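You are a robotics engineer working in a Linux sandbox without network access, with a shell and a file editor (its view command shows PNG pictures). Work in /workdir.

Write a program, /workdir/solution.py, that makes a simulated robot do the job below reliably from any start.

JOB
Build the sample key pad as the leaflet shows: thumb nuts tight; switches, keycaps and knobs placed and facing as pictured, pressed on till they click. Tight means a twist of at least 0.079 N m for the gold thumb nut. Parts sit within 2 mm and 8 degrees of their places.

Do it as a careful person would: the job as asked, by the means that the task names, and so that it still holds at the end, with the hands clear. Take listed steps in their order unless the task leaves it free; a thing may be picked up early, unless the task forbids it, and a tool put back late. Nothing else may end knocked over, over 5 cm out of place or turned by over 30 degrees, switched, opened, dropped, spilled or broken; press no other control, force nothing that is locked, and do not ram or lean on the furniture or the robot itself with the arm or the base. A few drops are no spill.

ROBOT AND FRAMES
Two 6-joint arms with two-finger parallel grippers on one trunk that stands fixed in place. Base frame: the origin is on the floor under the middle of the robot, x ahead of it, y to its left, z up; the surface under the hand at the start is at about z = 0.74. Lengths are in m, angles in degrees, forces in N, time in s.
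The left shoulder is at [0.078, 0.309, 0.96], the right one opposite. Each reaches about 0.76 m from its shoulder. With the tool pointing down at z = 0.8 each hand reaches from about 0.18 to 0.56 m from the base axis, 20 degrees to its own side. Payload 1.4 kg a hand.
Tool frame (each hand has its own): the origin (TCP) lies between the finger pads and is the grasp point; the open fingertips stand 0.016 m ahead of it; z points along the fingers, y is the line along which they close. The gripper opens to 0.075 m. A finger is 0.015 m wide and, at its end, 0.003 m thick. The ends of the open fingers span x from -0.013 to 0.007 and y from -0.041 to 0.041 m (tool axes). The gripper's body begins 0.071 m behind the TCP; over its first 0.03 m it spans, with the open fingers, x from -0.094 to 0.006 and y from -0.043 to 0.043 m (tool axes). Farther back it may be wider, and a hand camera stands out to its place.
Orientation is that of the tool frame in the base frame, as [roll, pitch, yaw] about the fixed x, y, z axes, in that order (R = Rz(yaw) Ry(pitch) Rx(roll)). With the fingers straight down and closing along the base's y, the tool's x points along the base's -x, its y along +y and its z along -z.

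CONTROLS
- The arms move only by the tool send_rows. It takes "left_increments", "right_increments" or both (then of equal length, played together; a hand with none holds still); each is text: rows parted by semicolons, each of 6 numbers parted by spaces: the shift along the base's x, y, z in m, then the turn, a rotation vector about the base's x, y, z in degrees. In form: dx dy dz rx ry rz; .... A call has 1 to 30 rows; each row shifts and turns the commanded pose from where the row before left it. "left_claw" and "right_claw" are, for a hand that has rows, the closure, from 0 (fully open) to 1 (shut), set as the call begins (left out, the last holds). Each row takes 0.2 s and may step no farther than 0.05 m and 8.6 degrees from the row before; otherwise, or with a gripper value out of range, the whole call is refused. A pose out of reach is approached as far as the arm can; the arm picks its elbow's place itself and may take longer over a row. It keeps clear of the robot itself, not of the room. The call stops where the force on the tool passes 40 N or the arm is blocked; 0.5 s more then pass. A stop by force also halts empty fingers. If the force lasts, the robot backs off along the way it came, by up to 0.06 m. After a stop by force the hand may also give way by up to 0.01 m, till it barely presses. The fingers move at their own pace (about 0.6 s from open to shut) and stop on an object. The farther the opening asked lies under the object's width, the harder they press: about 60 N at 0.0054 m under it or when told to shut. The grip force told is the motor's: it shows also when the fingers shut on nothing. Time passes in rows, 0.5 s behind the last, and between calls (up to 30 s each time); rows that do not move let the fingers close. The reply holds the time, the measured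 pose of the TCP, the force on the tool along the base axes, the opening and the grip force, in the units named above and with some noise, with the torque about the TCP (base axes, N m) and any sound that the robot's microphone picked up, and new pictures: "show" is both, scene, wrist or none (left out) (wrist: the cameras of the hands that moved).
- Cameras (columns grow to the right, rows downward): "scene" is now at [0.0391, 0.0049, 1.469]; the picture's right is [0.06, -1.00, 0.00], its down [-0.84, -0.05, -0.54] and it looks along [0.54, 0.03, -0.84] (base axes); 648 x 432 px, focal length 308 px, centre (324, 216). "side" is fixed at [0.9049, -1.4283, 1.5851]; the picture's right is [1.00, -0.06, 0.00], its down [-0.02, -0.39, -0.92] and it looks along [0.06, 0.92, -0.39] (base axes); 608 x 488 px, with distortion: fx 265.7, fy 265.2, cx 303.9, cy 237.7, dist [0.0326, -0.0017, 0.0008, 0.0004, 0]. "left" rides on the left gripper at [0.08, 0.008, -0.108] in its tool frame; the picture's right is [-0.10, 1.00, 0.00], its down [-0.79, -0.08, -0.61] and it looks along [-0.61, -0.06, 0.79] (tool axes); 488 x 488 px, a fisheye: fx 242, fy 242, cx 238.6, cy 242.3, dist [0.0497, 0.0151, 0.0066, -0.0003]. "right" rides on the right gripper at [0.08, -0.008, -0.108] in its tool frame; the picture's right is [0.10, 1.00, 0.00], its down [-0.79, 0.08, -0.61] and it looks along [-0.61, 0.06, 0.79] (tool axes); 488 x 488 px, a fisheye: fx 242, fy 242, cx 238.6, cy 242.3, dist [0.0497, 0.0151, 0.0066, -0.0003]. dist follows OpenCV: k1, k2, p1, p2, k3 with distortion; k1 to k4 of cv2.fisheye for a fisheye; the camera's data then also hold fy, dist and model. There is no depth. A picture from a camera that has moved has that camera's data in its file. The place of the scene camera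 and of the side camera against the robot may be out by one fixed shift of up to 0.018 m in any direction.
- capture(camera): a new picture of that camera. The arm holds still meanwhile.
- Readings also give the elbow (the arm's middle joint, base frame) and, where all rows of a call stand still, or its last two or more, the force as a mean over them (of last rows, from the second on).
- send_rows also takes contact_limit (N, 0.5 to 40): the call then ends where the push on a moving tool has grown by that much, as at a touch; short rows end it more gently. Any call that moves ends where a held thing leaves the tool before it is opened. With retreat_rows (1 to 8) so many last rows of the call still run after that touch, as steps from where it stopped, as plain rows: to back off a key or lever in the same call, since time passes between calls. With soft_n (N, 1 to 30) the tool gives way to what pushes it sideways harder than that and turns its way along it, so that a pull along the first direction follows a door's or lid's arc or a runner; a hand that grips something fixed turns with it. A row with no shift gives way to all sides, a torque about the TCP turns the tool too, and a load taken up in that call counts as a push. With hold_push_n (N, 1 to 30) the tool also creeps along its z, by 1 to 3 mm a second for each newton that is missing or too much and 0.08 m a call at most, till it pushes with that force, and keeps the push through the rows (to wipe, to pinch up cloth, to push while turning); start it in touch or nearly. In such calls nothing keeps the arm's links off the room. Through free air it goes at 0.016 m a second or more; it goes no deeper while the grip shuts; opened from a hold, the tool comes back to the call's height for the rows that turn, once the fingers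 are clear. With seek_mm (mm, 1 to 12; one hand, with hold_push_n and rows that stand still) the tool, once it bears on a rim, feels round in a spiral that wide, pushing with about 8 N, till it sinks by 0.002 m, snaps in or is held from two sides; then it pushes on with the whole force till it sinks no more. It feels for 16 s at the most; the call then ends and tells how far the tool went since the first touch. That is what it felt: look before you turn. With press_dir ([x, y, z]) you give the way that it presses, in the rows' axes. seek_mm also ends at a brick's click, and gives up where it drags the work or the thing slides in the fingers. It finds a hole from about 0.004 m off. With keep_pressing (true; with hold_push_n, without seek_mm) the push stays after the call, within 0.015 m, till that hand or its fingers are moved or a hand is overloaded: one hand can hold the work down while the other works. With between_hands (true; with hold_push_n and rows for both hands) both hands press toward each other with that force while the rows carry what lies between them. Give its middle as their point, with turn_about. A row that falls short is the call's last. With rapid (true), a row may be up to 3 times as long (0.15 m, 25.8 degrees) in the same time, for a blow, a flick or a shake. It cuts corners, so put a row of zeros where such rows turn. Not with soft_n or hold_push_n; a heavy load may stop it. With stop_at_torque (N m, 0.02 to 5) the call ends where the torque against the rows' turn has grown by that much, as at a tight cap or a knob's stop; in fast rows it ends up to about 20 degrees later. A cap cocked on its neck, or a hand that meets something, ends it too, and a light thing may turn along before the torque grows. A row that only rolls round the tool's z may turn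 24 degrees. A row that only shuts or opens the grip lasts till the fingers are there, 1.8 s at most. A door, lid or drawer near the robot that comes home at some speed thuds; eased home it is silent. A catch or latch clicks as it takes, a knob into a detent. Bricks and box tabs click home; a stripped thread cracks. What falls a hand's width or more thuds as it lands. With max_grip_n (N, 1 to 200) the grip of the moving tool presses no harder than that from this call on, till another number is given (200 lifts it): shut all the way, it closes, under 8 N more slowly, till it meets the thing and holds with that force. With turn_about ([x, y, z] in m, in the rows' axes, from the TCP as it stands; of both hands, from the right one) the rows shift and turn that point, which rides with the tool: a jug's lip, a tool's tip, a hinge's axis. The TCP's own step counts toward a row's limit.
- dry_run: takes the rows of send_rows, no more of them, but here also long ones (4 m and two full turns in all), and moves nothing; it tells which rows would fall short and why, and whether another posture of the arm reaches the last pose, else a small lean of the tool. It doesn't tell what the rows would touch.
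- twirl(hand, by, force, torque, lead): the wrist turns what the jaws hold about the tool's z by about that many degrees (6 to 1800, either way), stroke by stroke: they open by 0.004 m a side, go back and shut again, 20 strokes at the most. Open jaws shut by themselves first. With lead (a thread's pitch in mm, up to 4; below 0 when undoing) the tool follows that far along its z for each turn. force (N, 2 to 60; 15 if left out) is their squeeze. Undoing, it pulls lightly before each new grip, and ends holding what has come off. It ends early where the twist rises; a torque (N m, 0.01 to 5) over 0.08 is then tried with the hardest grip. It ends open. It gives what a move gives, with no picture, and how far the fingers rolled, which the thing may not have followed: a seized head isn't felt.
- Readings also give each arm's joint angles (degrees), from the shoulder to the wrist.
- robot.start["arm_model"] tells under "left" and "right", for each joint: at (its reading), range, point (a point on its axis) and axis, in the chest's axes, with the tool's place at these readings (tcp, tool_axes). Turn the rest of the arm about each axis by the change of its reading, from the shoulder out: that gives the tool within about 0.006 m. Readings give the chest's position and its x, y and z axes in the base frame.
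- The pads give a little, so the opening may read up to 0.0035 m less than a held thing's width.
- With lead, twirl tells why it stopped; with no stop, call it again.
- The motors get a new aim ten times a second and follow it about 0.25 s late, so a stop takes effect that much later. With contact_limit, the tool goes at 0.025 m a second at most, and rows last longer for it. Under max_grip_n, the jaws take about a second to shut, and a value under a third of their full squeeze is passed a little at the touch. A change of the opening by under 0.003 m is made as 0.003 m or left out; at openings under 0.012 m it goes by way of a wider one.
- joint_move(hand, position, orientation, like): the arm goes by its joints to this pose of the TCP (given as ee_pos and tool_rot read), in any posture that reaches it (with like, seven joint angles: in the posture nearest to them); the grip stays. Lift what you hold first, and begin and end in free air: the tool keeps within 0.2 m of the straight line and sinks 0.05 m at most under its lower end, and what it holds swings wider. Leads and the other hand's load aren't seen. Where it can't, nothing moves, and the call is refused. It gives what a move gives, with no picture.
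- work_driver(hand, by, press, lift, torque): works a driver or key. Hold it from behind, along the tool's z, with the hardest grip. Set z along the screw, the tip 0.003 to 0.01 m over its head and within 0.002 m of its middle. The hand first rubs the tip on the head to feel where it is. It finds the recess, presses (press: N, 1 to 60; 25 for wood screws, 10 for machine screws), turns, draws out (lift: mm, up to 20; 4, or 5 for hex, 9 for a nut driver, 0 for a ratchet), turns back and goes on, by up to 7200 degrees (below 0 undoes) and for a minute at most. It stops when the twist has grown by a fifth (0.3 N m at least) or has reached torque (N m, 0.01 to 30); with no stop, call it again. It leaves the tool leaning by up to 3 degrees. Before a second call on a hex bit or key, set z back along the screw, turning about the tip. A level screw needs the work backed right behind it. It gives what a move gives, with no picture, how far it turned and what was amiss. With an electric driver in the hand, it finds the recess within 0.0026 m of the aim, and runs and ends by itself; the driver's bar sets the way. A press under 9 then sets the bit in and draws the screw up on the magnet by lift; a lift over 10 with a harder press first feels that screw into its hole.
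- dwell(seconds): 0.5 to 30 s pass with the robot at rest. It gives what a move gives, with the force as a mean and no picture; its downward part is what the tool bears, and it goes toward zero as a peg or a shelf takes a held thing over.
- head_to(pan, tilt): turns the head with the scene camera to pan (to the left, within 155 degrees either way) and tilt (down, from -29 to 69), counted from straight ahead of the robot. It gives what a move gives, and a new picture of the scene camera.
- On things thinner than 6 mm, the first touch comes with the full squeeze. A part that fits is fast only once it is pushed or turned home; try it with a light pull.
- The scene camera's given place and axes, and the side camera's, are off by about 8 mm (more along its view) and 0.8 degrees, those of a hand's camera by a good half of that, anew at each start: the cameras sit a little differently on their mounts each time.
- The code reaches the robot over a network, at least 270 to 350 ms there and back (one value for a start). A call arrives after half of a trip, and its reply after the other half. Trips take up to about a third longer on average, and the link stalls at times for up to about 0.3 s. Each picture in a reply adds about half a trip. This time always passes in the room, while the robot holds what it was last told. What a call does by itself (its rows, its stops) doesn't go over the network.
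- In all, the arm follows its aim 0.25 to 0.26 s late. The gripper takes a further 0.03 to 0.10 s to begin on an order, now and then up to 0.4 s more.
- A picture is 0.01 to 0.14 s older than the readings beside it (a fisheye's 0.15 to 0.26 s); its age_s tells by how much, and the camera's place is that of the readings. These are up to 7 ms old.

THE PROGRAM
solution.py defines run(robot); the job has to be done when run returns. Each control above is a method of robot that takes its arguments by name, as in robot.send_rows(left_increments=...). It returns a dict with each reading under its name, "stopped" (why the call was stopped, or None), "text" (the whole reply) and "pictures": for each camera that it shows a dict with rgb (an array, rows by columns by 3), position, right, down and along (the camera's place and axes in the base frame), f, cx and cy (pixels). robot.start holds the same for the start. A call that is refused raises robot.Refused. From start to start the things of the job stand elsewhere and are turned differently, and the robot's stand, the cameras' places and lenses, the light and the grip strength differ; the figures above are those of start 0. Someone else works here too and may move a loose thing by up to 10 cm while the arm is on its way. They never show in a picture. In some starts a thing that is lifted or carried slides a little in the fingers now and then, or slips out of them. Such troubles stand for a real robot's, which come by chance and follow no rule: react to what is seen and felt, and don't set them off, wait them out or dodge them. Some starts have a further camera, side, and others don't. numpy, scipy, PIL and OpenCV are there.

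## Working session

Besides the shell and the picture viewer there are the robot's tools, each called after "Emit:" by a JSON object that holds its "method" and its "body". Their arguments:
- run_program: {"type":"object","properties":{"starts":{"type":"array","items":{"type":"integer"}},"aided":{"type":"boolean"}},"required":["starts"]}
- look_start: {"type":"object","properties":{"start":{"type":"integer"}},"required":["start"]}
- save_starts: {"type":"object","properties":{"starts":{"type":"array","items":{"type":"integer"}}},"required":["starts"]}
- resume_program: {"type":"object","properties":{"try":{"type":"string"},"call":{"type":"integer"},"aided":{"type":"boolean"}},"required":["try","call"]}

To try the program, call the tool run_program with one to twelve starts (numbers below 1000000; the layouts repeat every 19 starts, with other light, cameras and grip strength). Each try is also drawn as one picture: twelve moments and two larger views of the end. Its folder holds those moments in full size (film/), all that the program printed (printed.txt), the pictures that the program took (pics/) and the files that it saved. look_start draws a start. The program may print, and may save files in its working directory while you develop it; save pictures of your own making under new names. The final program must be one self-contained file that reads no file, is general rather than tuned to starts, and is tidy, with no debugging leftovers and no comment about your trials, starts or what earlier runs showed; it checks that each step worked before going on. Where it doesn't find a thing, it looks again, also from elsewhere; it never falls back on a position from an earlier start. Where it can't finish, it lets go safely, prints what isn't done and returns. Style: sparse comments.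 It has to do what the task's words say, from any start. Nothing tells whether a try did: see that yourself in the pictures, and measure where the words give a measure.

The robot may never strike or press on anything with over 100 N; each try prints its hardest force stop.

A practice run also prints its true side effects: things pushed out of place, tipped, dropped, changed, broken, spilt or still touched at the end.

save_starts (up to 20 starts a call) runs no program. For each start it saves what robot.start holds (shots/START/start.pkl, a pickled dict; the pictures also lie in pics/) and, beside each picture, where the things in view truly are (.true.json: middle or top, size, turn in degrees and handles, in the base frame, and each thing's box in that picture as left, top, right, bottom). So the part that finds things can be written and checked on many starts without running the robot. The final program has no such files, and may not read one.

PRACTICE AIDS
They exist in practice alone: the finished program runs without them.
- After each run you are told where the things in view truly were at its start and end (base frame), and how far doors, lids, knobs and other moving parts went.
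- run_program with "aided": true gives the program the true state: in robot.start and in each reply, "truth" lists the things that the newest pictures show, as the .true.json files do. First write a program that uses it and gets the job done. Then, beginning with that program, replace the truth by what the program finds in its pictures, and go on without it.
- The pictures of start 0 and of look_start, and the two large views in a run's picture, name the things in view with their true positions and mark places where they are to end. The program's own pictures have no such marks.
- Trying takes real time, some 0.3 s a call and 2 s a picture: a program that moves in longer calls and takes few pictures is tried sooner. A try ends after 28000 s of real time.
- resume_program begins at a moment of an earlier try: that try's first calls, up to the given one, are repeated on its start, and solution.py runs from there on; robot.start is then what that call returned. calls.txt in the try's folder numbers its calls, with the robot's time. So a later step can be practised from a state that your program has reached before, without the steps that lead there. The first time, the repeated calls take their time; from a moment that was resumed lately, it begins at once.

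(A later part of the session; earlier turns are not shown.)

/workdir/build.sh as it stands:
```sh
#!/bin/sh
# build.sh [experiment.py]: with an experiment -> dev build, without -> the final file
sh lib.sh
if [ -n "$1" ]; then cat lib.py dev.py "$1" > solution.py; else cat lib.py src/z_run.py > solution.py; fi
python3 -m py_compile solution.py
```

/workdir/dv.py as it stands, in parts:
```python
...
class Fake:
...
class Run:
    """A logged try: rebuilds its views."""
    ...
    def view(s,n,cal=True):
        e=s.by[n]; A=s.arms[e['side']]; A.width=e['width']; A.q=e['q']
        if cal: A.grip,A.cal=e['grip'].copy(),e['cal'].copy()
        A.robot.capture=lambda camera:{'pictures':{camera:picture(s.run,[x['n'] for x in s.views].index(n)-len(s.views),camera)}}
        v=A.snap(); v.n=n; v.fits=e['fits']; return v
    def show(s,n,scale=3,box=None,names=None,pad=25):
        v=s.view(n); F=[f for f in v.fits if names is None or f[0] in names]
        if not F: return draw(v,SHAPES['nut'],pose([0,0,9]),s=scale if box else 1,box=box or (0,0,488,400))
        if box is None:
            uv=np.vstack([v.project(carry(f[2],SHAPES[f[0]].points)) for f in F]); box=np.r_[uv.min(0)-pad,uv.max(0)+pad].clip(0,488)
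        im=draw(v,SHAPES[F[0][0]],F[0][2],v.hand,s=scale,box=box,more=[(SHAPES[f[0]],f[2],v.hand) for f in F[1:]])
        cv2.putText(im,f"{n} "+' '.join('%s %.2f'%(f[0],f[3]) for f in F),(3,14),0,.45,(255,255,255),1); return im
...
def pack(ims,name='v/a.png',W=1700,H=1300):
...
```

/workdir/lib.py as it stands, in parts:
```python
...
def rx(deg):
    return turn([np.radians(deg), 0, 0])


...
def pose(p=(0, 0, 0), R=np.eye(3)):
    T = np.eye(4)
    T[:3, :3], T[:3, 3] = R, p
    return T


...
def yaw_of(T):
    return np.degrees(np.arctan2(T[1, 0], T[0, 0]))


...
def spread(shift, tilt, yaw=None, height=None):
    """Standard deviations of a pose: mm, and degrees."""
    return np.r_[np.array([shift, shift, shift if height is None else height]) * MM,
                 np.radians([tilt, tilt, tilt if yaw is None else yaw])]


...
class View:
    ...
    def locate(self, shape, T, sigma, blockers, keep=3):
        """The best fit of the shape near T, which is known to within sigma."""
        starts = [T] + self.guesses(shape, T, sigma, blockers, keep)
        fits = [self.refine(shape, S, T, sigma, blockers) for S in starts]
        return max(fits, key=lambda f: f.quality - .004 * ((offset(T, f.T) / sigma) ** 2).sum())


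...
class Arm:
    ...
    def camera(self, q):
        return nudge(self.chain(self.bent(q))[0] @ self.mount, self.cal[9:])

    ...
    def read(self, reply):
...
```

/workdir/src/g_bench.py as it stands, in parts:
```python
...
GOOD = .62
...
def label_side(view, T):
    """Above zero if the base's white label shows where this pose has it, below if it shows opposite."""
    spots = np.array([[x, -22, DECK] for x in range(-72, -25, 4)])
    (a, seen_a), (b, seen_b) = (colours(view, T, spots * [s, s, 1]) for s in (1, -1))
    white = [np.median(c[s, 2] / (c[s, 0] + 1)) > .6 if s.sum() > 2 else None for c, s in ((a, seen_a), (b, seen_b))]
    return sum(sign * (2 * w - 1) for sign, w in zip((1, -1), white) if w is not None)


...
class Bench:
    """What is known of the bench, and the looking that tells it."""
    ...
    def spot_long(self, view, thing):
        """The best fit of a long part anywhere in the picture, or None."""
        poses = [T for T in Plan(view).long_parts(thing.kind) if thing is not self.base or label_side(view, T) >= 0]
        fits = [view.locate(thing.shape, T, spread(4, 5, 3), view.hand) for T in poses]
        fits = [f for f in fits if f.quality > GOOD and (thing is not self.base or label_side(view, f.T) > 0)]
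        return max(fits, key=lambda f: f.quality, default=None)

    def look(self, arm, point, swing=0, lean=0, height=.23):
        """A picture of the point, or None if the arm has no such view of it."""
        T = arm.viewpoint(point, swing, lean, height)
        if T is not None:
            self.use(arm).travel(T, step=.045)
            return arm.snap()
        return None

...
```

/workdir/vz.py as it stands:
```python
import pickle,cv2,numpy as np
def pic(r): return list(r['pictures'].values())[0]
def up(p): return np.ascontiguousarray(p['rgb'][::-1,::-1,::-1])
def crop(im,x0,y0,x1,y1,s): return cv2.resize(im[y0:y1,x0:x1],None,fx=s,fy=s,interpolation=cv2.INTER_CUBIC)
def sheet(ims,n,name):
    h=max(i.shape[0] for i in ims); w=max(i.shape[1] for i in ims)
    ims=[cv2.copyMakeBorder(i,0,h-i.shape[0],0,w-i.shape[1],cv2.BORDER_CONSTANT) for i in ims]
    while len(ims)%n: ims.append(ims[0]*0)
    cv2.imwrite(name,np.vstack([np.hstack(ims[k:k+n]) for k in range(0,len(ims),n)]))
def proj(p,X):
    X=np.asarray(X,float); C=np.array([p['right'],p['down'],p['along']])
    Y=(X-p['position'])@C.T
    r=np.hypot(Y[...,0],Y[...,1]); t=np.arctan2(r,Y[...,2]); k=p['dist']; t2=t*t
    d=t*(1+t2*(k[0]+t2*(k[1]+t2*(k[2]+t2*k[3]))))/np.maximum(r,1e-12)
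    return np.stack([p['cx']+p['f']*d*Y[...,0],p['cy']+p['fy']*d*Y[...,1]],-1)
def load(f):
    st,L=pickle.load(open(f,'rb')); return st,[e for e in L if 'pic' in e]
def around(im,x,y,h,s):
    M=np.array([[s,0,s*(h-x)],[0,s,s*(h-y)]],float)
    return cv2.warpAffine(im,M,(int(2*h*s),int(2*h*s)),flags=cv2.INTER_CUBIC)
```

```bash
cd /workdir; ls runs | tail -2; cat runs/02[78]_start19/dev.txt | cut -c1-260
```

```text
026_start0
028_start19
[0 0s] layout 0 1798444944.4205291
[27 57s] left done
[48 98s] right done [ 0.21  0.66 -0.27 -2.83  0.6   3.8  -1.06  1.38  1.24] [  12.   16.   11.    1.    2.    1.   14.    2.    8.    7.    5.   10.    4. 7561.    2.   44.    5.    4.    2.    5.    6.    9.    5.   16.    5.   10.    6.    9.
    7.    4.    2.    2.   10.]
[48 98s] shift [ 0.01  0.   -0.02]
[48 98s] checkpoint survey
[50 102s] close grey skip keycap 0
[52 106s] close red key switch 40
[54 109s] close plain silver knob 0
[56 112s] close blue key switch 0
[58 116s] close gold thumb nut 20
[60 118s] close plain silver knob 10
[62 121s] close gold thumb nut 0
[64 125s] close yellow key switch 40
[66 127s] close brown key switch 25
[69 138s] close white back keycap 45
[71 141s] close orange pause keycap 25
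[73 144s] close green play keycap 0
[73 144s] end 1798445098.3982775
```

```bash
cd /workdir; export OMP_NUM_THREADS=1 OPENBLAS_NUM_THREADS=1
python3 - <<'E'
import pickle
st,log,views=pickle.load(open('runs/028_start19/log.pkl','rb'))
last=None
for n,name,kw,r in log:
    b=[t for t in r.get('truth') or [] if t['name']=='key pad board']
    s=(b[0]['centre'],b[0]['yaw']) if b else None
    if n<30: print(n,name,r.get('time_s'),r.get('left_ee_pos'),s)
E
cat runs/028_start19/printed.txt | head
```

```text
1 send_rows 2.3 [0.2833, 0.4329, 0.9878] ([0.417, 0.297, 0.752], -115.0)
2 send_rows 4.4 [0.4007, 0.3209, 0.9108] ([0.417, 0.297, 0.752], -115.0)
3 capture None None ([0.417, 0.297, 0.752], -115.0)
4 send_rows 7.0 [0.5189, 0.3803, 0.9114] ([0.417, 0.297, 0.752], -115.0)
5 capture None None ([0.417, 0.297, 0.752], -115.0)
6 send_rows 9.3 [0.5616, 0.2191, 0.91] ([0.417, 0.297, 0.752], -115.0)
7 capture None None ([0.417, 0.297, 0.752], -115.0)
8 send_rows 13.2 [0.4992, 0.0376, 0.8989] ([0.417, 0.297, 0.752], -115.0)
9 capture None None ([0.417, 0.297, 0.752], -115.0)
10 send_rows 15.6 [0.3587, -0.0206, 0.8867] ([0.417, 0.297, 0.752], -115.0)
11 capture None None ([0.417, 0.297, 0.752], -115.0)
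12 send_rows 19.6 [0.3796, 0.1208, 0.8891] ([0.417, 0.297, 0.752], -115.0)
13 capture None None ([0.417, 0.297, 0.752], -115.0)
14 send_rows 26.5 [0.5777, 0.2455, 0.8438] ([0.417, 0.297, 0.752], -115.0)
15 capture None None ([0.417, 0.297, 0.752], -115.0)
16 send_rows 33.3 [0.5697, 0.3033, 0.8726] ([0.417, 0.297, 0.752], -115.0)
17 capture None None ([0.417, 0.297, 0.752], -115.0)
18 send_rows 36.7 [0.4502, 0.3337, 0.8256] ([0.378, 0.329, 0.75], -115.0)
19 capture None None ([0.347, 0.355, 0.75], -114.0)
20 send_rows 43.5 [0.4011, 0.2608, 0.8383] ([0.347, 0.355, 0.75], -114.0)
21 capture None None ([0.347, 0.355, 0.75], -114.0)
22 send_rows 48.3 [0.4766, 0.0524, 0.8352] ([0.347, 0.355, 0.75], -114.0)
23 capture None None ([0.347, 0.355, 0.75], -114.0)
24 send_rows 53.3 [0.4642, 0.0049, 0.8454] ([0.347, 0.355, 0.75], -114.0)
25 capture None None ([0.347, 0.355, 0.75], -114.0)
26 send_rows 56.9 [0.4332, -0.0163, 0.8205] ([0.347, 0.355, 0.75], -114.0)
27 capture None None ([0.347, 0.355, 0.75], -114.0)
28 send_rows 65.5 [0.2524, 0.4058, 0.9674] ([0.347, 0.355, 0.75], -114.0)
29 send_rows 67.5 [0.2523, 0.4058, 0.9674] ([0.347, 0.355, 0.75], -114.0)
calls 73 pictures 35 sim 144.0 real 154
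```

Emit:
{"method": "run_program", "body": {"starts": [20,21,22,23,24,25,26,27,28,29,30,31], "aided": true}}

```text
start 20: the program ran to its end; ended at 146 s after 73 calls; force stops 0; side effects: none; picture: runs/029_start20/film.png
truly, at the start (base frame, m): key pad base middle [0.376, 0.066, 0.755], turned -3.0 degrees; key pad board middle [0.398, 0.402, 0.753], turned 88.0 degrees; switch plate middle [0.488, 0.346, 0.746], turned -92.0 degrees; gold thumb nut middle [0.504, 0.207, 0.747], turned 48.0 degrees; plain silver knob middle [0.533, -0.024, 0.748], turned -116.0 degrees; gold thumb nut middle [0.559, -0.092, 0.747], turned 26.0 degrees; plain silver knob middle [0.339, -0.196, 0.748], turned 109.0 degrees; red key switch middle [0.585, -0.186, 0.748], turned -145.0 degrees; brown key switch middle [0.573, 0.1, 0.748], turned -84.0 degrees; blue key switch middle [0.533, 0.132, 0.748], turned 81.0 degrees; yellow key switch middle [0.444, 0.183, 0.748], turned 158.0 degrees; white back keycap middle [0.269, -0.197, 0.745], turned 121.0 degrees; green play keycap middle [0.405, 0.253, 0.745], turned 6.0 degrees; orange pause keycap middle [0.382, 0.196, 0.745], turned 136.0 degrees; grey skip keycap middle [0.36, -0.009, 0.745], turned -54.0 degrees
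truly, at the end (base frame, m): key pad base middle [0.376, 0.066, 0.755], turned -3.0 degrees; key pad board middle [0.398, 0.402, 0.753], turned 88.0 degrees; switch plate middle [0.488, 0.346, 0.746], turned -92.0 degrees; gold thumb nut middle [0.504, 0.207, 0.747], turned 48.0 degrees; plain silver knob middle [0.533, -0.024, 0.748], turned -116.0 degrees; gold thumb nut middle [0.559, -0.092, 0.747], turned 26.0 degrees; plain silver knob middle [0.339, -0.196, 0.748], turned 109.0 degrees; red key switch middle [0.585, -0.186, 0.748], turned -145.0 degrees; brown key switch middle [0.573, 0.1, 0.748], turned -84.0 degrees; blue key switch middle [0.533, 0.132, 0.748], turned 81.0 degrees; yellow key switch middle [0.444, 0.183, 0.748], turned 158.0 degrees; white back keycap middle [0.269, -0.197, 0.745], turned 121.0 degrees; green play keycap middle [0.405, 0.253, 0.745], turned 6.0 degrees; orange pause keycap middle [0.382, 0.196, 0.745], turned 136.0 degrees; grey skip keycap middle [0.36, -0.009, 0.745], turned -54.0 degrees; battery cover middle [0.445, -0.615, 0.82], turned -90.0 degrees
calls 73 pictures 35 sim 145.7 real 165

start 21: the program ran to its end; ended at 141 s after 67 calls; force stops 0; side effects: none; picture: runs/029_start21/film.png
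truly, at the start (base frame, m): key pad base middle [0.49, 0.041, 0.755], turned -95.0 degrees; key pad board middle [0.358, 0.063, 0.755], turned 120.0 degrees; switch plate middle [0.533, 0.252, 0.758], turned -93.0 degrees; gold thumb nut middle [0.465, 0.166, 0.747], turned 81.0 degrees; plain silver knob middle [0.233, -0.081, 0.748], turned 71.0 degrees; gold thumb nut middle [0.551, 0.016, 0.747], turned 142.0 degrees; plain silver knob middle [0.582, -0.036, 0.748], turned 60.0 degrees; red key switch middle [0.56, -0.141, 0.748], turned 76.0 degrees; brown key switch middle [0.283, -0.228, 0.748], turned 21.0 degrees; blue key switch middle [0.254, -0.137, 0.748], turned 173.0 degrees; yellow key switch middle [0.569, -0.241, 0.748], turned -118.0 degrees; white back keycap middle [0.378, 0.091, 0.745], turned 129.0 degrees; green play keycap middle [0.325, -0.115, 0.745], turned -11.0 degrees; orange pause keycap middle [0.575, 0.085, 0.745], turned -74.0 degrees; grey skip keycap middle [0.411, 0.034, 0.745], turned 71.0 degrees
truly, at the end (base frame, m): key pad base middle [0.49, 0.041, 0.755], turned -95.0 degrees; key pad board middle [0.358, 0.063, 0.755], turned 120.0 degrees; switch plate middle [0.533, 0.252, 0.758], turned -93.0 degrees; gold thumb nut middle [0.465, 0.166, 0.747], turned 81.0 degrees; plain silver knob middle [0.233, -0.081, 0.748], turned 71.0 degrees; gold thumb nut middle [0.551, 0.016, 0.747], turned 142.0 degrees; plain silver knob middle [0.582, -0.036, 0.748], turned 60.0 degrees; red key switch middle [0.56, -0.141, 0.748], turned 76.0 degrees; brown key switch middle [0.283, -0.228, 0.748], turned 21.0 degrees; blue key switch middle [0.254, -0.137, 0.748], turned 173.0 degrees; yellow key switch middle [0.569,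 -0.241, 0.748], turned -118.0 degrees; white back keycap middle [0.378, 0.091, 0.745], turned 129.0 degrees; green play keycap middle [0.325, -0.115, 0.745], turned -11.0 degrees; orange pause keycap middle [0.575, 0.085, 0.745], turned -74.0 degrees; grey skip keycap middle [0.411, 0.034, 0.745], turned 71.0 degrees; corroded grey battery middle [0.56, -0.51, 0.766], turned -90.0 degrees
calls 67 pictures 32 sim 140.8 real 153

start 22: the program ran to its end; ended at 142 s after 71 calls; force stops 0; side effects: none; picture: runs/029_start22/film.png
truly, at the start (base frame, m): key pad base middle [0.475, 0.131, 0.755], turned -82.0 degrees; key pad board middle [0.347, 0.288, 0.75], turned -68.0 degrees; switch plate middle [0.516, 0.35, 0.758], turned -92.0 degrees; gold thumb nut middle [0.397, 0.109, 0.747], turned -91.0 degrees; plain silver knob middle [0.571, -0.11, 0.748], turned 73.0 degrees; gold thumb nut middle [0.572, -0.049, 0.747], turned 154.0 degrees; plain silver knob middle [0.618, 0.091, 0.748], turned -164.0 degrees; red key switch middle [0.26, -0.146, 0.748], turned -67.0 degrees; brown key switch middle [0.301, -0.062, 0.748], turned -121.0 degrees; blue key switch middle [0.603, 0.044, 0.748], turned -10.0 degrees; yellow key switch middle [0.395, -0.219, 0.748], turned -109.0 degrees; white back keycap middle [0.332, 0.152, 0.745], turned 46.0 degrees; green play keycap middle [0.285, 0.0, 0.745], turned -143.0 degrees; orange pause keycap middle [0.543, 0.004, 0.745], turned 100.0 degrees; grey skip keycap middle [0.305, 0.097, 0.745], turned -178.0 degrees; corroded grey battery middle [0.56, -0.41, 0.766], turned -90.0 degrees
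truly, at the end (base frame, m): key pad base middle [0.475, 0.131, 0.755], turned -82.0 degrees; key pad board middle [0.347, 0.288, 0.75], turned -68.0 degrees; switch plate middle [0.516, 0.35, 0.758], turned -92.0 degrees; gold thumb nut middle [0.397, 0.109, 0.747], turned -91.0 degrees; plain silver knob middle [0.571, -0.11, 0.748], turned 73.0 degrees; gold thumb nut middle [0.572, -0.049, 0.747], turned 154.0 degrees; plain silver knob middle [0.618, 0.091, 0.748], turned -164.0 degrees; red key switch middle [0.26, -0.146, 0.748], turned -67.0 degrees; brown key switch middle [0.301, -0.062, 0.748], turned -121.0 degrees; blue key switch middle [0.603, 0.044, 0.748], turned -10.0 degrees; yellow key switch middle [0.395, -0.219, 0.748], turned -109.0 degrees; white back keycap middle [0.332, 0.152, 0.745], turned 46.0 degrees; green play keycap middle [0.285, 0.0, 0.745], turned -143.0 degrees; orange pause keycap middle [0.543, 0.004, 0.745], turned 100.0 degrees; grey skip keycap middle [0.305, 0.097, 0.745], turned -178.0 degrees; battery cover middle [0.445, -0.615, 0.82], turned -90.0 degrees
calls 71 pictures 34 sim 141.0 real 159

start 23: the program ran to its end; ended at 146 s after 73 calls; force stops 0; side effects: none; picture: runs/029_start23/film.png
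truly, at the start (base frame, m): key pad base middle [0.48, 0.135, 0.755], turned -90.0 degrees; key pad board middle [0.394, 0.345, 0.753], turned 26.0 degrees; switch plate middle [0.53, 0.36, 0.758], turned -90.0 degrees; gold thumb nut middle [0.601, -0.184, 0.747], turned 32.0 degrees; plain silver knob middle [0.6, 0.168, 0.748], turned -76.0 degrees; gold thumb nut middle [0.34, 0.165, 0.747], turned -59.0 degrees; plain silver knob middle [0.488, -0.144, 0.748], turned 105.0 degrees; red key switch middle [0.508, -0.014, 0.748], turned -140.0 degrees; brown key switch middle [0.394, 0.168, 0.748], turned -75.0 degrees; blue key switch middle [0.406, -0.008, 0.752], turned -12.0 degrees; yellow key switch middle [0.534, 0.23, 0.748], turned -142.0 degrees; white back keycap middle [0.34, 0.117, 0.745], turned 156.0 degrees; green play keycap middle [0.363, 0.043, 0.745], turned -159.0 degrees; orange pause keycap middle [0.616, -0.048, 0.745], turned -33.0 degrees; grey skip keycap middle [0.625, -0.147, 0.745], turned 170.0 degrees; corroded grey battery middle [0.56, -0.41, 0.766], turned -90.0 degrees
truly, at the end (base frame, m): key pad base middle [0.48, 0.135, 0.755], turned -90.0 degrees; key pad board middle [0.394, 0.345, 0.753], turned 26.0 degrees; switch plate middle [0.53, 0.36, 0.758], turned -90.0 degrees; gold thumb nut middle [0.601, -0.184, 0.747], turned 32.0 degrees; plain silver knob middle [0.6, 0.168, 0.748], turned -76.0 degrees; gold thumb nut middle [0.34, 0.165, 0.747], turned -59.0 degrees; plain silver knob middle [0.488, -0.144, 0.748], turned 105.0 degrees; red key switch middle [0.508, -0.014, 0.748], turned -140.0 degrees; brown key switch middle [0.394, 0.168, 0.748], turned -75.0 degrees; blue key switch middle [0.406,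 -0.008, 0.752], turned -12.0 degrees; yellow key switch middle [0.534, 0.23, 0.748], turned -142.0 degrees; white back keycap middle [0.34, 0.117, 0.745], turned 156.0 degrees; green play keycap middle [0.363, 0.043, 0.745], turned -159.0 degrees; orange pause keycap middle [0.616, -0.048, 0.745], turned -33.0 degrees; grey skip keycap middle [0.625, -0.147, 0.745], turned 170.0 degrees; leaflet middle [0.787, 0.071, 0.873], turned -96.0 degrees
calls 73 pictures 35 sim 145.0 real 162

start 24: the program ran to its end; ended at 130 s after 65 calls; force stops 0; side effects: none; picture: runs/029_start24/film.png
truly, at the start (base frame, m): key pad base middle [0.549, -0.017, 0.755], turned -174.0 degrees; key pad board middle [0.347, -0.017, 0.75], turned -46.0 degrees; switch plate middle [0.492, 0.251, 0.758], turned -72.0 degrees; gold thumb nut middle [0.49, -0.09, 0.747], turned -151.0 degrees; plain silver knob middle [0.559, -0.346, 0.748], turned -25.0 degrees; gold thumb nut middle [0.541, -0.139, 0.747], turned 42.0 degrees; brown key switch middle [0.486, -0.277, 0.748], turned -166.0 degrees; blue key switch middle [0.517, 0.043, 0.748], turned 142.0 degrees; white back keycap middle [0.475, -0.328, 0.745], turned 124.0 degrees; green play keycap middle [0.291, -0.061, 0.745], turned 151.0 degrees; battery cover middle [0.445, -0.715, 0.82], turned -90.0 degrees; red thumb nut middle [0.445, -0.772, 0.842], turned -90.0 degrees; corroded grey battery middle [0.56, -0.51, 0.766], turned -90.0 degrees; small backup supply middle [0.445, -0.745, 0.791], turned -90.0 degrees
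truly, at the end (base frame, m): key pad base middle [0.549, -0.017, 0.755], turned -174.0 degrees; key pad board middle [0.347, -0.017, 0.75], turned -46.0 degrees; switch plate middle [0.492, 0.251, 0.758], turned -72.0 degrees; gold thumb nut middle [0.49, -0.09, 0.747], turned -151.0 degrees; plain silver knob middle [0.559, -0.346, 0.748], turned -25.0 degrees; gold thumb nut middle [0.541, -0.139, 0.747], turned 42.0 degrees; plain silver knob middle [0.614, -0.135, 0.748], turned -61.0 degrees; brown key switch middle [0.486, -0.277, 0.748], turned -166.0 degrees; blue key switch middle [0.517, 0.043, 0.748], turned 142.0 degrees; yellow key switch middle [0.598, -0.254, 0.748], turned 108.0 degrees; white back keycap middle [0.475, -0.328, 0.745], turned 124.0 degrees; green play keycap middle [0.291, -0.061, 0.745], turned 151.0 degrees; orange pause keycap middle [0.52, -0.217, 0.745], turned -102.0 degrees; grey skip keycap middle [0.561, -0.177, 0.745], turned 135.0 degrees; leaflet middle [0.787, 0.048, 0.873], turned -85.0 degrees; battery cover middle [0.445, -0.715, 0.82], turned -90.0 degrees
calls 65 pictures 31 sim 129.1 real 144

start 25: the program ran to its end; ended at 144 s after 73 calls; force stops 0; side effects: none; picture: runs/029_start25/film.png
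truly, at the start (base frame, m): key pad base middle [0.341, 0.096, 0.755], turned -76.0 degrees; key pad board middle [0.365, 0.278, 0.753], turned -179.0 degrees; switch plate middle [0.518, 0.269, 0.758], turned -89.0 degrees; gold thumb nut middle [0.446, 0.113, 0.747], turned -104.0 degrees; plain silver knob middle [0.502, -0.121, 0.748], turned 87.0 degrees; gold thumb nut middle [0.6, 0.014, 0.747], turned -134.0 degrees; plain silver knob middle [0.342, -0.146, 0.748], turned -100.0 degrees; red key switch middle [0.534, -0.164, 0.748], turned -14.0 degrees; brown key switch middle [0.533, 0.126, 0.748], turned -152.0 degrees; blue key switch middle [0.506, -0.026, 0.748], turned -50.0 degrees; yellow key switch middle [0.389, -0.026, 0.748], turned 92.0 degrees; white back keycap middle [0.562, 0.014, 0.745], turned -8.0 degrees; green play keycap middle [0.443, -0.056, 0.745], turned 171.0 degrees; orange pause keycap middle [0.56, -0.324, 0.745], turned -114.0 degrees; grey skip keycap middle [0.429, 0.072, 0.745], turned -54.0 degrees; leaflet middle [0.76, 0.139, 0.873], turned -88.0 degrees
truly, at the end (base frame, m): key pad base middle [0.341, 0.096, 0.755], turned -76.0 degrees; key pad board middle [0.365, 0.278, 0.753], turned -179.0 degrees; switch plate middle [0.518, 0.269, 0.758], turned -89.0 degrees; gold thumb nut middle [0.446, 0.113, 0.747], turned -104.0 degrees; plain silver knob middle [0.502, -0.121, 0.748], turned 87.0 degrees; gold thumb nut middle [0.6, 0.014, 0.747], turned -134.0 degrees; plain silver knob middle [0.342, -0.146, 0.748], turned -100.0 degrees; red key switch middle [0.534, -0.164, 0.748], turned -14.0 degrees; brown key switch middle [0.533, 0.126, 0.748], turned -152.0 degrees; blue key switch middle [0.506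, -0.026, 0.748], turned -50.0 degrees; yellow key switch middle [0.389, -0.026, 0.748], turned 92.0 degrees; white back keycap middle [0.562, 0.014, 0.745], turned -8.0 degrees; green play keycap middle [0.443, -0.056, 0.745], turned 171.0 degrees; orange pause keycap middle [0.56, -0.324, 0.745], turned -114.0 degrees; grey skip keycap middle [0.429, 0.072, 0.745], turned -54.0 degrees; leaflet middle [0.76, 0.139, 0.873], turned -88.0 degrees
calls 73 pictures 35 sim 143.5 real 165

start 26: the program ran to its end; ended at 144 s after 73 calls; force stops 0; side effects: none; picture: runs/029_start26/film.png
truly, at the start (base frame, m): key pad base middle [0.524, 0.117, 0.755], turned -2.0 degrees; key pad board middle [0.339, 0.186, 0.75], turned 95.0 degrees; switch plate middle [0.524, 0.264, 0.758], turned -93.0 degrees; gold thumb nut middle [0.649, -0.028, 0.747], turned 103.0 degrees; plain silver knob middle [0.444, -0.034, 0.748], turned 36.0 degrees; gold thumb nut middle [0.581, -0.228, 0.747], turned -99.0 degrees; plain silver knob middle [0.532, -0.161, 0.748], turned 17.0 degrees; red key switch middle [0.275, 0.034, 0.748], turned -54.0 degrees; brown key switch middle [0.619, 0.056, 0.748], turned -172.0 degrees; blue key switch middle [0.656, -0.254, 0.748], turned 60.0 degrees; yellow key switch middle [0.7, -0.274, 0.748], turned -60.0 degrees; white back keycap middle [0.402, 0.007, 0.745], turned 97.0 degrees; green play keycap middle [0.371, -0.136, 0.745], turned 79.0 degrees; orange pause keycap middle [0.564, 0.014, 0.745], turned 9.0 degrees; grey skip keycap middle [0.546, -0.257, 0.745], turned -66.0 degrees; battery cover middle [0.445, -0.715, 0.82], turned -90.0 degrees
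truly, at the end (base frame, m): key pad base middle [0.524, 0.117, 0.755], turned -2.0 degrees; key pad board middle [0.339, 0.186, 0.75], turned 95.0 degrees; switch plate middle [0.524, 0.264, 0.758], turned -93.0 degrees; gold thumb nut middle [0.649, -0.028, 0.747], turned 103.0 degrees; plain silver knob middle [0.444, -0.034, 0.748], turned 36.0 degrees; gold thumb nut middle [0.581, -0.228, 0.747], turned -99.0 degrees; plain silver knob middle [0.532, -0.161, 0.748], turned 17.0 degrees; red key switch middle [0.275, 0.034, 0.748], turned -54.0 degrees; brown key switch middle [0.619, 0.056, 0.748], turned -172.0 degrees; blue key switch middle [0.656, -0.254, 0.748], turned 60.0 degrees; yellow key switch middle [0.7, -0.274, 0.748], turned -60.0 degrees; white back keycap middle [0.402, 0.007, 0.745], turned 97.0 degrees; green play keycap middle [0.371, -0.136, 0.745], turned 79.0 degrees; orange pause keycap middle [0.564, 0.014, 0.745], turned 9.0 degrees; grey skip keycap middle [0.546, -0.257, 0.745], turned -66.0 degrees; leaflet middle [0.794, 0.063, 0.873], turned -96.0 degrees
calls 73 pictures 35 sim 143.0 real 161

start 27: the program ran to its end; ended at 32 s after 19 calls; force stops 0; side effects: none; picture: runs/029_start27/film.png
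truly, at the start (base frame, m): key pad base middle [0.435, 0.22, 0.755], turned 152.0 degrees; key pad board middle [0.413, 0.471, 0.76], turned 90.0 degrees; switch plate middle [0.522, 0.456, 0.758], turned -106.0 degrees; gold thumb nut middle [0.314, 0.15, 0.747], turned -112.0 degrees; plain silver knob middle [0.59, 0.312, 0.748], turned 174.0 degrees; gold thumb nut middle [0.344, -0.066, 0.747], turned 173.0 degrees; plain silver knob middle [0.622, 0.094, 0.748], turned 5.0 degrees; brown key switch middle [0.428, 0.328, 0.748], turned 112.0 degrees; blue key switch middle [0.561, -0.135, 0.748], turned -147.0 degrees; yellow key switch middle [0.384, -0.055, 0.747], turned -89.0 degrees; white back keycap middle [0.475, -0.104, 0.745], turned -24.0 degrees; green play keycap middle [0.359, 0.056, 0.745], turned 114.0 degrees; orange pause keycap middle [0.484, 0.066, 0.745], turned -14.0 degrees; grey skip keycap middle [0.578, 0.253, 0.745], turned -161.0 degrees
truly, at the end (base frame, m): key pad base middle [0.435, 0.22, 0.755], turned 152.0 degrees; key pad board middle [0.413, 0.471, 0.76], turned 90.0 degrees; switch plate middle [0.522, 0.456, 0.758], turned -106.0 degrees; gold thumb nut middle [0.314, 0.15, 0.747], turned -112.0 degrees; plain silver knob middle [0.59, 0.312, 0.748], turned 174.0 degrees; gold thumb nut middle [0.344, -0.066, 0.747], turned 173.0 degrees; plain silver knob middle [0.622, 0.094, 0.748], turned 5.0 degrees; red key switch middle [0.543, 0.12, 0.748], turned -37.0 degrees; brown key switch middle [0.428, 0.328, 0.748], turned 112.0 degrees; blue key switch middle [0.561, -0.135, 0.748], turned -147.0 degrees; yellow key switch middle [0.384, -0.055, 0.747], turned -89.0 degrees; white back keycap middle [0.475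, -0.104, 0.745], turned -24.0 degrees; green play keycap middle [0.359, 0.056, 0.745], turned 114.0 degrees; orange pause keycap middle [0.484, 0.066, 0.745], turned -14.0 degrees; grey skip keycap middle [0.578, 0.253, 0.745], turned -161.0 degrees; battery cover middle [0.445, -0.515, 0.82], turned -90.0 degrees
Traceback (most recent call last):
  File "solution.py", line 1022, in dev_run
    main(REC)
    ~~~~^^^^^
  File "solution.py", line 1042, in main
    B.get_bearings()
    ~~~~~~~~~~~~~~^^
  File "solution.py", line 904, in get_bearings
    raise Stuck('cannot find the ' + ' or the '.join(missing))
<run_path>.Stuck: cannot find the board

calls 19 pictures 9 sim 31.2 real 38

start 28: the program ran to its end; ended at 152 s after 75 calls; force stops 0; side effects: none; picture: runs/029_start28/film.png
truly, at the start (base frame, m): key pad base middle [0.53, 0.085, 0.755], turned -90.0 degrees; key pad board middle [0.372, 0.176, 0.75], turned -179.0 degrees; switch plate middle [0.568, 0.312, 0.758], turned -89.0 degrees; gold thumb nut middle [0.447, 0.075, 0.747], turned 5.0 degrees; plain silver knob middle [0.428, 0.129, 0.748], turned 152.0 degrees; gold thumb nut middle [0.391, -0.043, 0.747], turned 144.0 degrees; plain silver knob middle [0.559, -0.075, 0.748], turned 78.0 degrees; red key switch middle [0.453, 0.034, 0.748], turned 174.0 degrees; brown key switch middle [0.386, 0.019, 0.748], turned -71.0 degrees; blue key switch middle [0.6, -0.045, 0.748], turned -117.0 degrees; yellow key switch middle [0.42, -0.083, 0.748], turned -109.0 degrees; white back keycap middle [0.603, -0.266, 0.745], turned -99.0 degrees; green play keycap middle [0.54, -0.169, 0.745], turned 146.0 degrees; orange pause keycap middle [0.593, 0.005, 0.745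], turned -105.0 degrees; grey skip keycap middle [0.347, 0.094, 0.745], turned -108.0 degrees; leaflet middle [0.759, 0.158, 0.873], turned -94.0 degrees
truly, at the end (base frame, m): key pad base middle [0.53, 0.085, 0.755], turned -90.0 degrees; key pad board middle [0.372, 0.176, 0.75], turned -179.0 degrees; switch plate middle [0.568, 0.312, 0.758], turned -89.0 degrees; gold thumb nut middle [0.447, 0.075, 0.747], turned 5.0 degrees; plain silver knob middle [0.428, 0.129, 0.748], turned 152.0 degrees; gold thumb nut middle [0.391, -0.043, 0.747], turned 144.0 degrees; plain silver knob middle [0.559, -0.075, 0.748], turned 78.0 degrees; red key switch middle [0.453, 0.034, 0.748], turned 174.0 degrees; brown key switch middle [0.386, 0.019, 0.748], turned -71.0 degrees; blue key switch middle [0.6, -0.045, 0.748], turned -117.0 degrees; yellow key switch middle [0.42, -0.083, 0.748], turned -109.0 degrees; white back keycap middle [0.603, -0.266, 0.745], turned -99.0 degrees; green play keycap middle [0.54, -0.169, 0.745], turned 146.0 degrees; orange pause keycap middle [0.593, 0.005, 0.745], turned -105.0 degrees; grey skip keycap middle [0.347, 0.094, 0.745], turned -108.0 degrees; leaflet middle [0.759, 0.158, 0.873], turned -94.0 degrees
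calls 75 pictures 36 sim 150.8 real 169

start 29: the program ran to its end; ended at 144 s after 73 calls; force stops 0; side effects: none; picture: runs/029_start29/film.png
truly, at the start (base frame, m): key pad base middle [0.562, 0.149, 0.755], turned 52.0 degrees; key pad board middle [0.389, 0.433, 0.753], turned 103.0 degrees; switch plate middle [0.501, 0.375, 0.754], turned -97.0 degrees; gold thumb nut middle [0.312, 0.065, 0.747], turned 51.0 degrees; plain silver knob middle [0.429, 0.125, 0.748], turned 80.0 degrees; gold thumb nut middle [0.443, 0.219, 0.747], turned 11.0 degrees; plain silver knob middle [0.501, -0.102, 0.748], turned 78.0 degrees; red key switch middle [0.625, -0.008, 0.748], turned -154.0 degrees; brown key switch middle [0.496, -0.171, 0.748], turned -72.0 degrees; blue key switch middle [0.59, -0.008, 0.748], turned -82.0 degrees; yellow key switch middle [0.429, 0.17, 0.748], turned 53.0 degrees; white back keycap middle [0.56, 0.028, 0.745], turned -98.0 degrees; green play keycap middle [0.308, -0.062, 0.745], turned -168.0 degrees; orange pause keycap middle [0.449, -0.217, 0.745], turned -64.0 degrees; grey skip keycap middle [0.517, -0.018, 0.745], turned 70.0 degrees; corroded grey battery middle [0.56, -0.41, 0.766], turned -90.0 degrees
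truly, at the end (base frame, m): key pad base middle [0.562, 0.149, 0.755], turned 52.0 degrees; key pad board middle [0.389, 0.433, 0.753], turned 103.0 degrees; switch plate middle [0.501, 0.375, 0.754], turned -97.0 degrees; gold thumb nut middle [0.312, 0.065, 0.747], turned 51.0 degrees; plain silver knob middle [0.429, 0.125, 0.748], turned 80.0 degrees; gold thumb nut middle [0.443, 0.219, 0.747], turned 11.0 degrees; plain silver knob middle [0.501, -0.102, 0.748], turned 78.0 degrees; red key switch middle [0.625, -0.008, 0.748], turned -154.0 degrees; brown key switch middle [0.496, -0.171, 0.748], turned -72.0 degrees; blue key switch middle [0.59, -0.008, 0.748], turned -82.0 degrees; yellow key switch middle [0.429, 0.17, 0.748], turned 53.0 degrees; white back keycap middle [0.56, 0.028, 0.745], turned -98.0 degrees; green play keycap middle [0.308, -0.062, 0.745], turned -168.0 degrees; orange pause keycap middle [0.449, -0.217, 0.745], turned -64.0 degrees; grey skip keycap middle [0.517, -0.018, 0.745], turned 70.0 degrees; battery cover middle [0.445, -0.615, 0.82], turned -90.0 degrees
calls 73 pictures 35 sim 143.5 real 163

start 30: the program ran to its end; ended at 134 s after 69 calls; force stops 0; side effects: none; picture: runs/029_start30/film.png
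truly, at the start (base frame, m): key pad base middle [0.306, 0.174, 0.755], turned -176.0 degrees; key pad board middle [0.396, 0.355, 0.76], turned -112.0 degrees; switch plate middle [0.537, 0.369, 0.758], turned -91.0 degrees; gold thumb nut middle [0.302, -0.089, 0.747], turned 66.0 degrees; plain silver knob middle [0.513, -0.019, 0.748], turned -9.0 degrees; gold thumb nut middle [0.295, -0.135, 0.747], turned -83.0 degrees; plain silver knob middle [0.345, -0.211, 0.748], turned 91.0 degrees; red key switch middle [0.6, 0.066, 0.748], turned -107.0 degrees; brown key switch middle [0.358, -0.049, 0.748], turned 164.0 degrees; blue key switch middle [0.602, 0.182, 0.748], turned 6.0 degrees; yellow key switch middle [0.46, 0.168, 0.748], turned -172.0 degrees; white back keycap middle [0.548, -0.192, 0.745], turned 156.0 degrees; green play keycap middle [0.489, 0.094, 0.745], turned 152.0 degrees; orange pause keycap middle [0.567, -0.1, 0.745], turned 5.0 degrees; grey skip keycap middle [0.418, 0.082, 0.745], turned -176.0 degrees; corroded grey battery middle [0.56, -0.41, 0.766], turned -90.0 degrees
truly, at the end (base frame, m): key pad base middle [0.306, 0.174, 0.755], turned -176.0 degrees; key pad board middle [0.396, 0.355, 0.76], turned -112.0 degrees; switch plate middle [0.537, 0.369, 0.758], turned -91.0 degrees; gold thumb nut middle [0.302, -0.089, 0.747], turned 66.0 degrees; plain silver knob middle [0.513, -0.019, 0.748], turned -9.0 degrees; gold thumb nut middle [0.295, -0.135, 0.747], turned -83.0 degrees; plain silver knob middle [0.345, -0.211, 0.748], turned 91.0 degrees; red key switch middle [0.6, 0.066, 0.748], turned -107.0 degrees; brown key switch middle [0.358, -0.049, 0.748], turned 164.0 degrees; blue key switch middle [0.602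, 0.182, 0.748], turned 6.0 degrees; yellow key switch middle [0.46, 0.168, 0.748], turned -172.0 degrees; white back keycap middle [0.548, -0.192, 0.745], turned 156.0 degrees; green play keycap middle [0.489, 0.094, 0.745], turned 152.0 degrees; orange pause keycap middle [0.567, -0.1, 0.745], turned 5.0 degrees; grey skip keycap middle [0.418, 0.082, 0.745], turned -176.0 degrees; leaflet middle [0.75, 0.209, 0.873], turned -96.0 degrees
calls 69 pictures 33 sim 133.4 real 150

start 31: the program ran to its end; ended at 139 s after 71 calls; force stops 0; side effects: none; picture: runs/029_start31/film.png
truly, at the start (base frame, m): key pad base middle [0.378, 0.059, 0.755], turned 46.0 degrees; key pad board middle [0.389, 0.292, 0.752], turned -90.0 degrees; switch plate middle [0.503, 0.262, 0.755], turned -97.0 degrees; gold thumb nut middle [0.596, 0.16, 0.747], turned 173.0 degrees; plain silver knob middle [0.517, -0.237, 0.748], turned -66.0 degrees; plain silver knob middle [0.479, -0.06, 0.748], turned 107.0 degrees; red key switch middle [0.538, 0.057, 0.748], turned 9.0 degrees; blue key switch middle [0.348, -0.247, 0.748], turned -175.0 degrees; yellow key switch middle [0.571, -0.312, 0.748], turned -121.0 degrees; white back keycap middle [0.288, -0.12, 0.745], turned -137.0 degrees; green play keycap middle [0.599, -0.204, 0.745], turned -100.0 degrees; orange pause keycap middle [0.367, -0.105, 0.745], turned 165.0 degrees; grey skip keycap middle [0.274, -0.259, 0.745], turned 127.0 degrees; battery cover middle [0.445, -0.715, 0.82], turned -90.0 degrees; red thumb nut middle [0.445, -0.772, 0.842], turned -90.0 degrees; corroded grey battery middle [0.56, -0.51, 0.766], turned -90.0 degrees
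truly, at the end (base frame, m): key pad base middle [0.378, 0.059, 0.755], turned 46.0 degrees; key pad board middle [0.389, 0.292, 0.752], turned -90.0 degrees; switch plate middle [0.503, 0.262, 0.755], turned -97.0 degrees; gold thumb nut middle [0.596, 0.16, 0.747], turned 173.0 degrees; plain silver knob middle [0.517, -0.237, 0.748], turned -66.0 degrees; gold thumb nut middle [0.618, -0.241, 0.747], turned -166.0 degrees; plain silver knob middle [0.479, -0.06, 0.748], turned 107.0 degrees; red key switch middle [0.538, 0.057, 0.748], turned 9.0 degrees; brown key switch middle [0.664, -0.22, 0.748], turned -95.0 degrees; blue key switch middle [0.348, -0.247, 0.748], turned -175.0 degrees; yellow key switch middle [0.571, -0.312, 0.748], turned -121.0 degrees; white back keycap middle [0.288, -0.12, 0.745], turned -137.0 degrees; green play keycap middle [0.599, -0.204, 0.745], turned -100.0 degrees; orange pause keycap middle [0.367, -0.105, 0.745], turned 165.0 degrees; grey skip keycap middle [0.274, -0.259, 0.745], turned 127.0 degrees; leaflet middle [0.799, 0.114, 0.873], turned -99.0 degrees
calls 71 pictures 34 sim 138.8 real 161
```

```bash
cd /workdir; for d in runs/029_*; do echo $d $(grep -hE "layout|end |Error|Stuck" $d/dev.txt | cut -c1-100 | sed 's/179844//' | tr '\n' ' '); done
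```

```text
runs/029_start20 [0 0s] layout 1 5150.8876195 [73 146s] end 5315.8466573
runs/029_start21 [0 0s] layout 2 5203.342428 [67 141s] end 5356.3359382
runs/029_start22 [0 0s] layout 3 5177.7759786 [71 141s] end 5336.4992235
runs/029_start23 [0 0s] layout 4 5202.198106 [73 145s] end 5363.80722
runs/029_start24 [0 0s] layout 5 5201.1494937 [65 129s] end 5344.865634
runs/029_start25 [0 0s] layout 6 5175.246843 [73 144s] end 5339.7640173
runs/029_start26 [0 0s] layout 7 5149.3219645 [73 143s] end 5310.5186923
runs/029_start27 [0 0s] layout 8 5150.6622832 raise Stuck('cannot find the ' + ' or the '.join(missing)) <run_path>.Stuck: cannot find the board
runs/029_start28 [0 0s] layout 9 5199.102658 [75 151s] end 5367.8570554
runs/029_start29 [0 0s] layout 10 5172.6052866 [73 144s] end 5335.7945042
runs/029_start30 [0 0s] layout 11 5177.9794366 [69 133s] end 5328.1701093
runs/029_start31 [0 0s] layout 12 5147.344501 [71 139s] end 5308.6081645
```

```bash
cd /workdir; export OMP_NUM_THREADS=1 OPENBLAS_NUM_THREADS=1
cat > t1.py <<'E'
from dv import *
R=Run('029_start27')
ims=[]
for e in R.views:
    v=R.view(e['n']); print(e['n'],[(f[0],round(f[3],2)) for f in v.fits if f[0]=='board'])
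    if e['n'] in (3,5,15,17,19): ims.append(R.show(e['n'],1.3,(0,0,488,400),['board']))
pack(ims,W=1950)
E
python3 t1.py
```

```text
3 []
5 [('board', 0.58), ('board', 0.47), ('board', 0.58), ('board', 0.47)]
7 []
9 []
11 []
13 []
15 [('board', 0.42), ('board', 0.51), ('board', 0.42), ('board', 0.51)]
17 [('board', 0.51), ('board', 0.56), ('board', 0.51), ('board', 0.56)]
19 [('board', 0.5), ('board', 0.48), ('board', 0.5), ('board', 0.48)]
```

View /workdir/v/a.png

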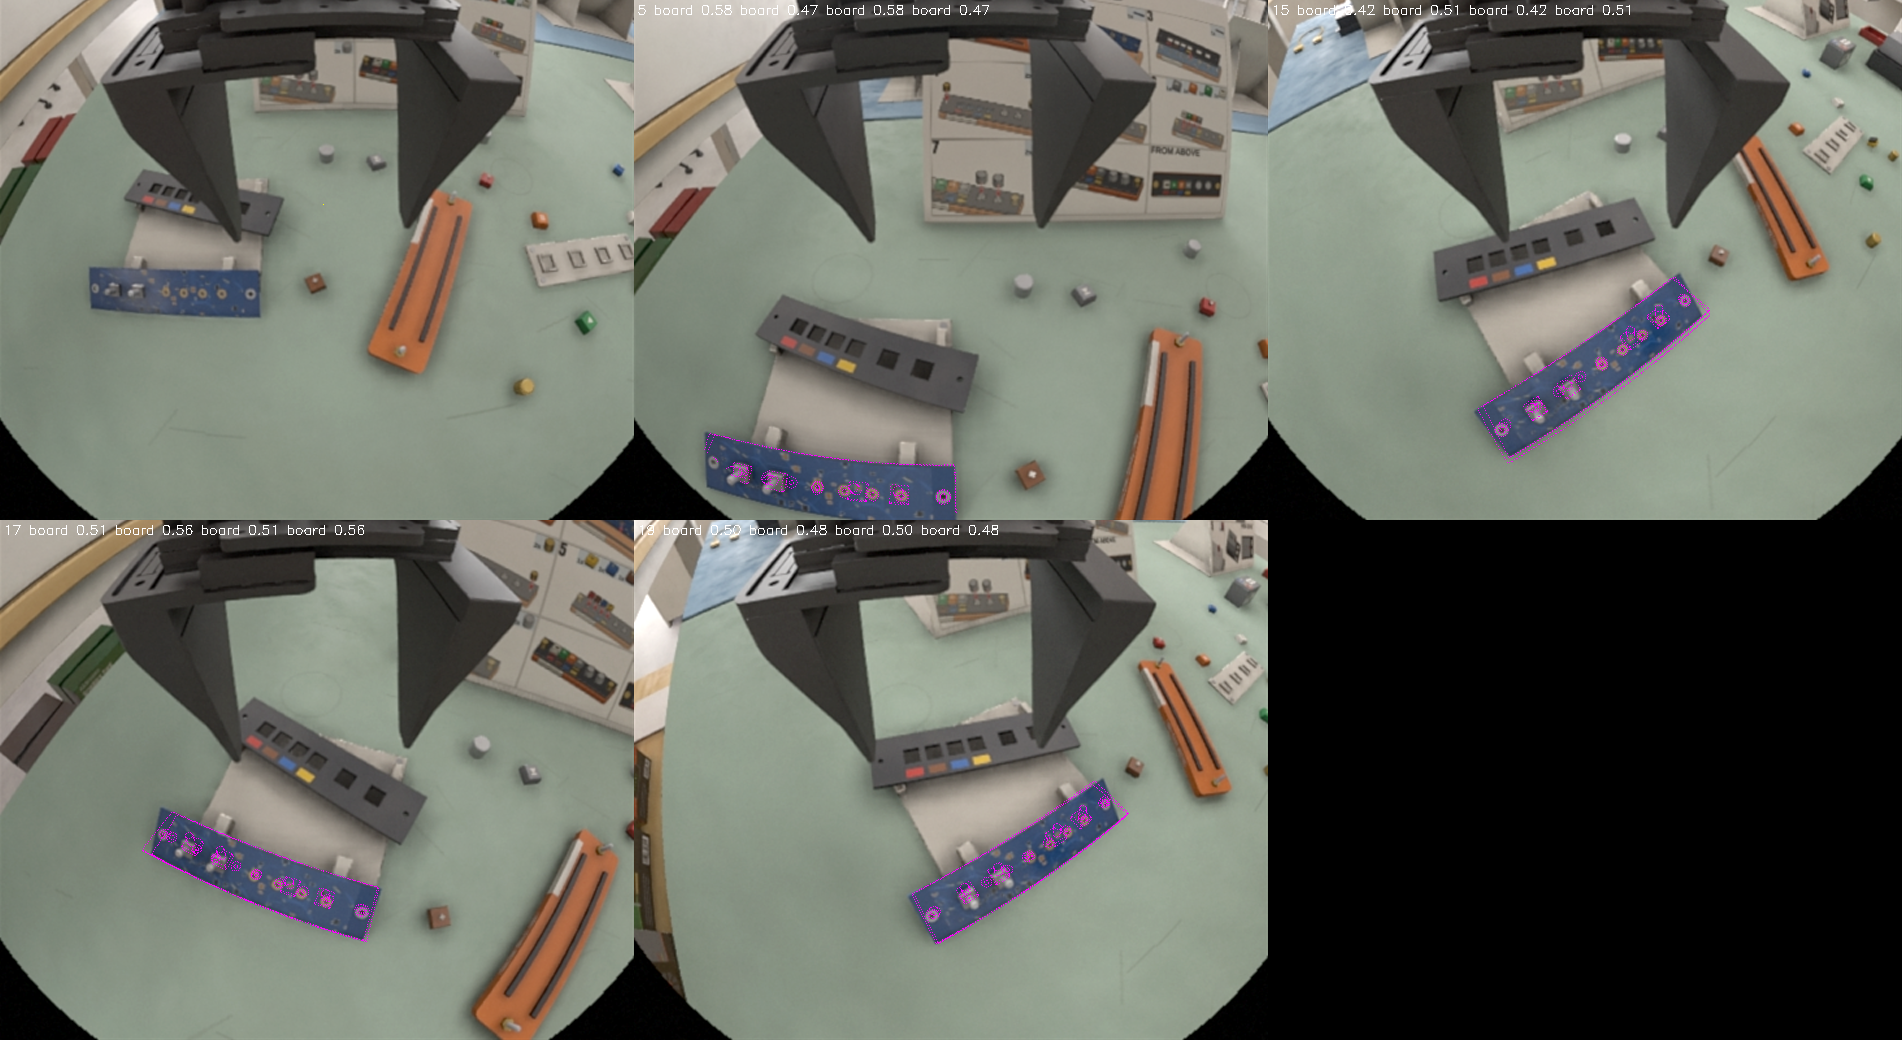

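```bash
cd /workdir; export OMP_NUM_THREADS=1 OPENBLAS_NUM_THREADS=1
python3 - <<'E'
s=open('src/g_bench.py').read()
a=s.index("        fits = [view.locate(thing.shape, T, spread(4, 5, 3), view.hand) for T in poses]")
b=s.index("    def look(self")
s=s[:a]+'''        for rolls in ([0], [-30, -15, 15, 30])[:2 - (thing is self.base)]:
            fits = [view.locate(thing.shape, T @ pose(R=rx(roll)), spread(4, 5, 3), view.hand)
                    for T in poses for roll in rolls]
            fits = [f for f in fits if f.quality > GOOD and (thing is not self.base or label_side(view, f.T) > 0)]
            if fits:
                return max(fits, key=lambda f: f.quality)
        return None

'''+s[b:]
open('src/g_bench.py','w').write(s)
E
sh build.sh exp/x.py
cat > t1.py <<'E'
from dv import *
import time
R=Run('029_start27')
B=Bench(Fake(R.start))
for e in R.views:
    v=R.view(e['n']); t=time.time(); f=B.spot_long(v,B.board)
    if f: T=v.arm.camera(v.q)@f.T; print(e['n'],f.quality,T[:3,3],yaw_of(T),np.degrees(np.arccos(T[2,2])),time.time()-t)
E
python3 t1.py
```

```text
5 0.740650006153062 [0.43 0.48 0.75] 85.68597136142694 30.495763988406107 0.4238584041595459
15 0.7850106985567132 [0.43 0.48 0.75] 85.75795893212737 30.771293557065704 0.5160329341888428
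17 0.7846585438094397 [0.43 0.48 0.75] 86.0256010033142 30.738509209737643 0.5287570953369141
19 0.7791250632513171 [0.42 0.48 0.75] 85.82558624010936 31.300121331045236 0.5111699104309082
```

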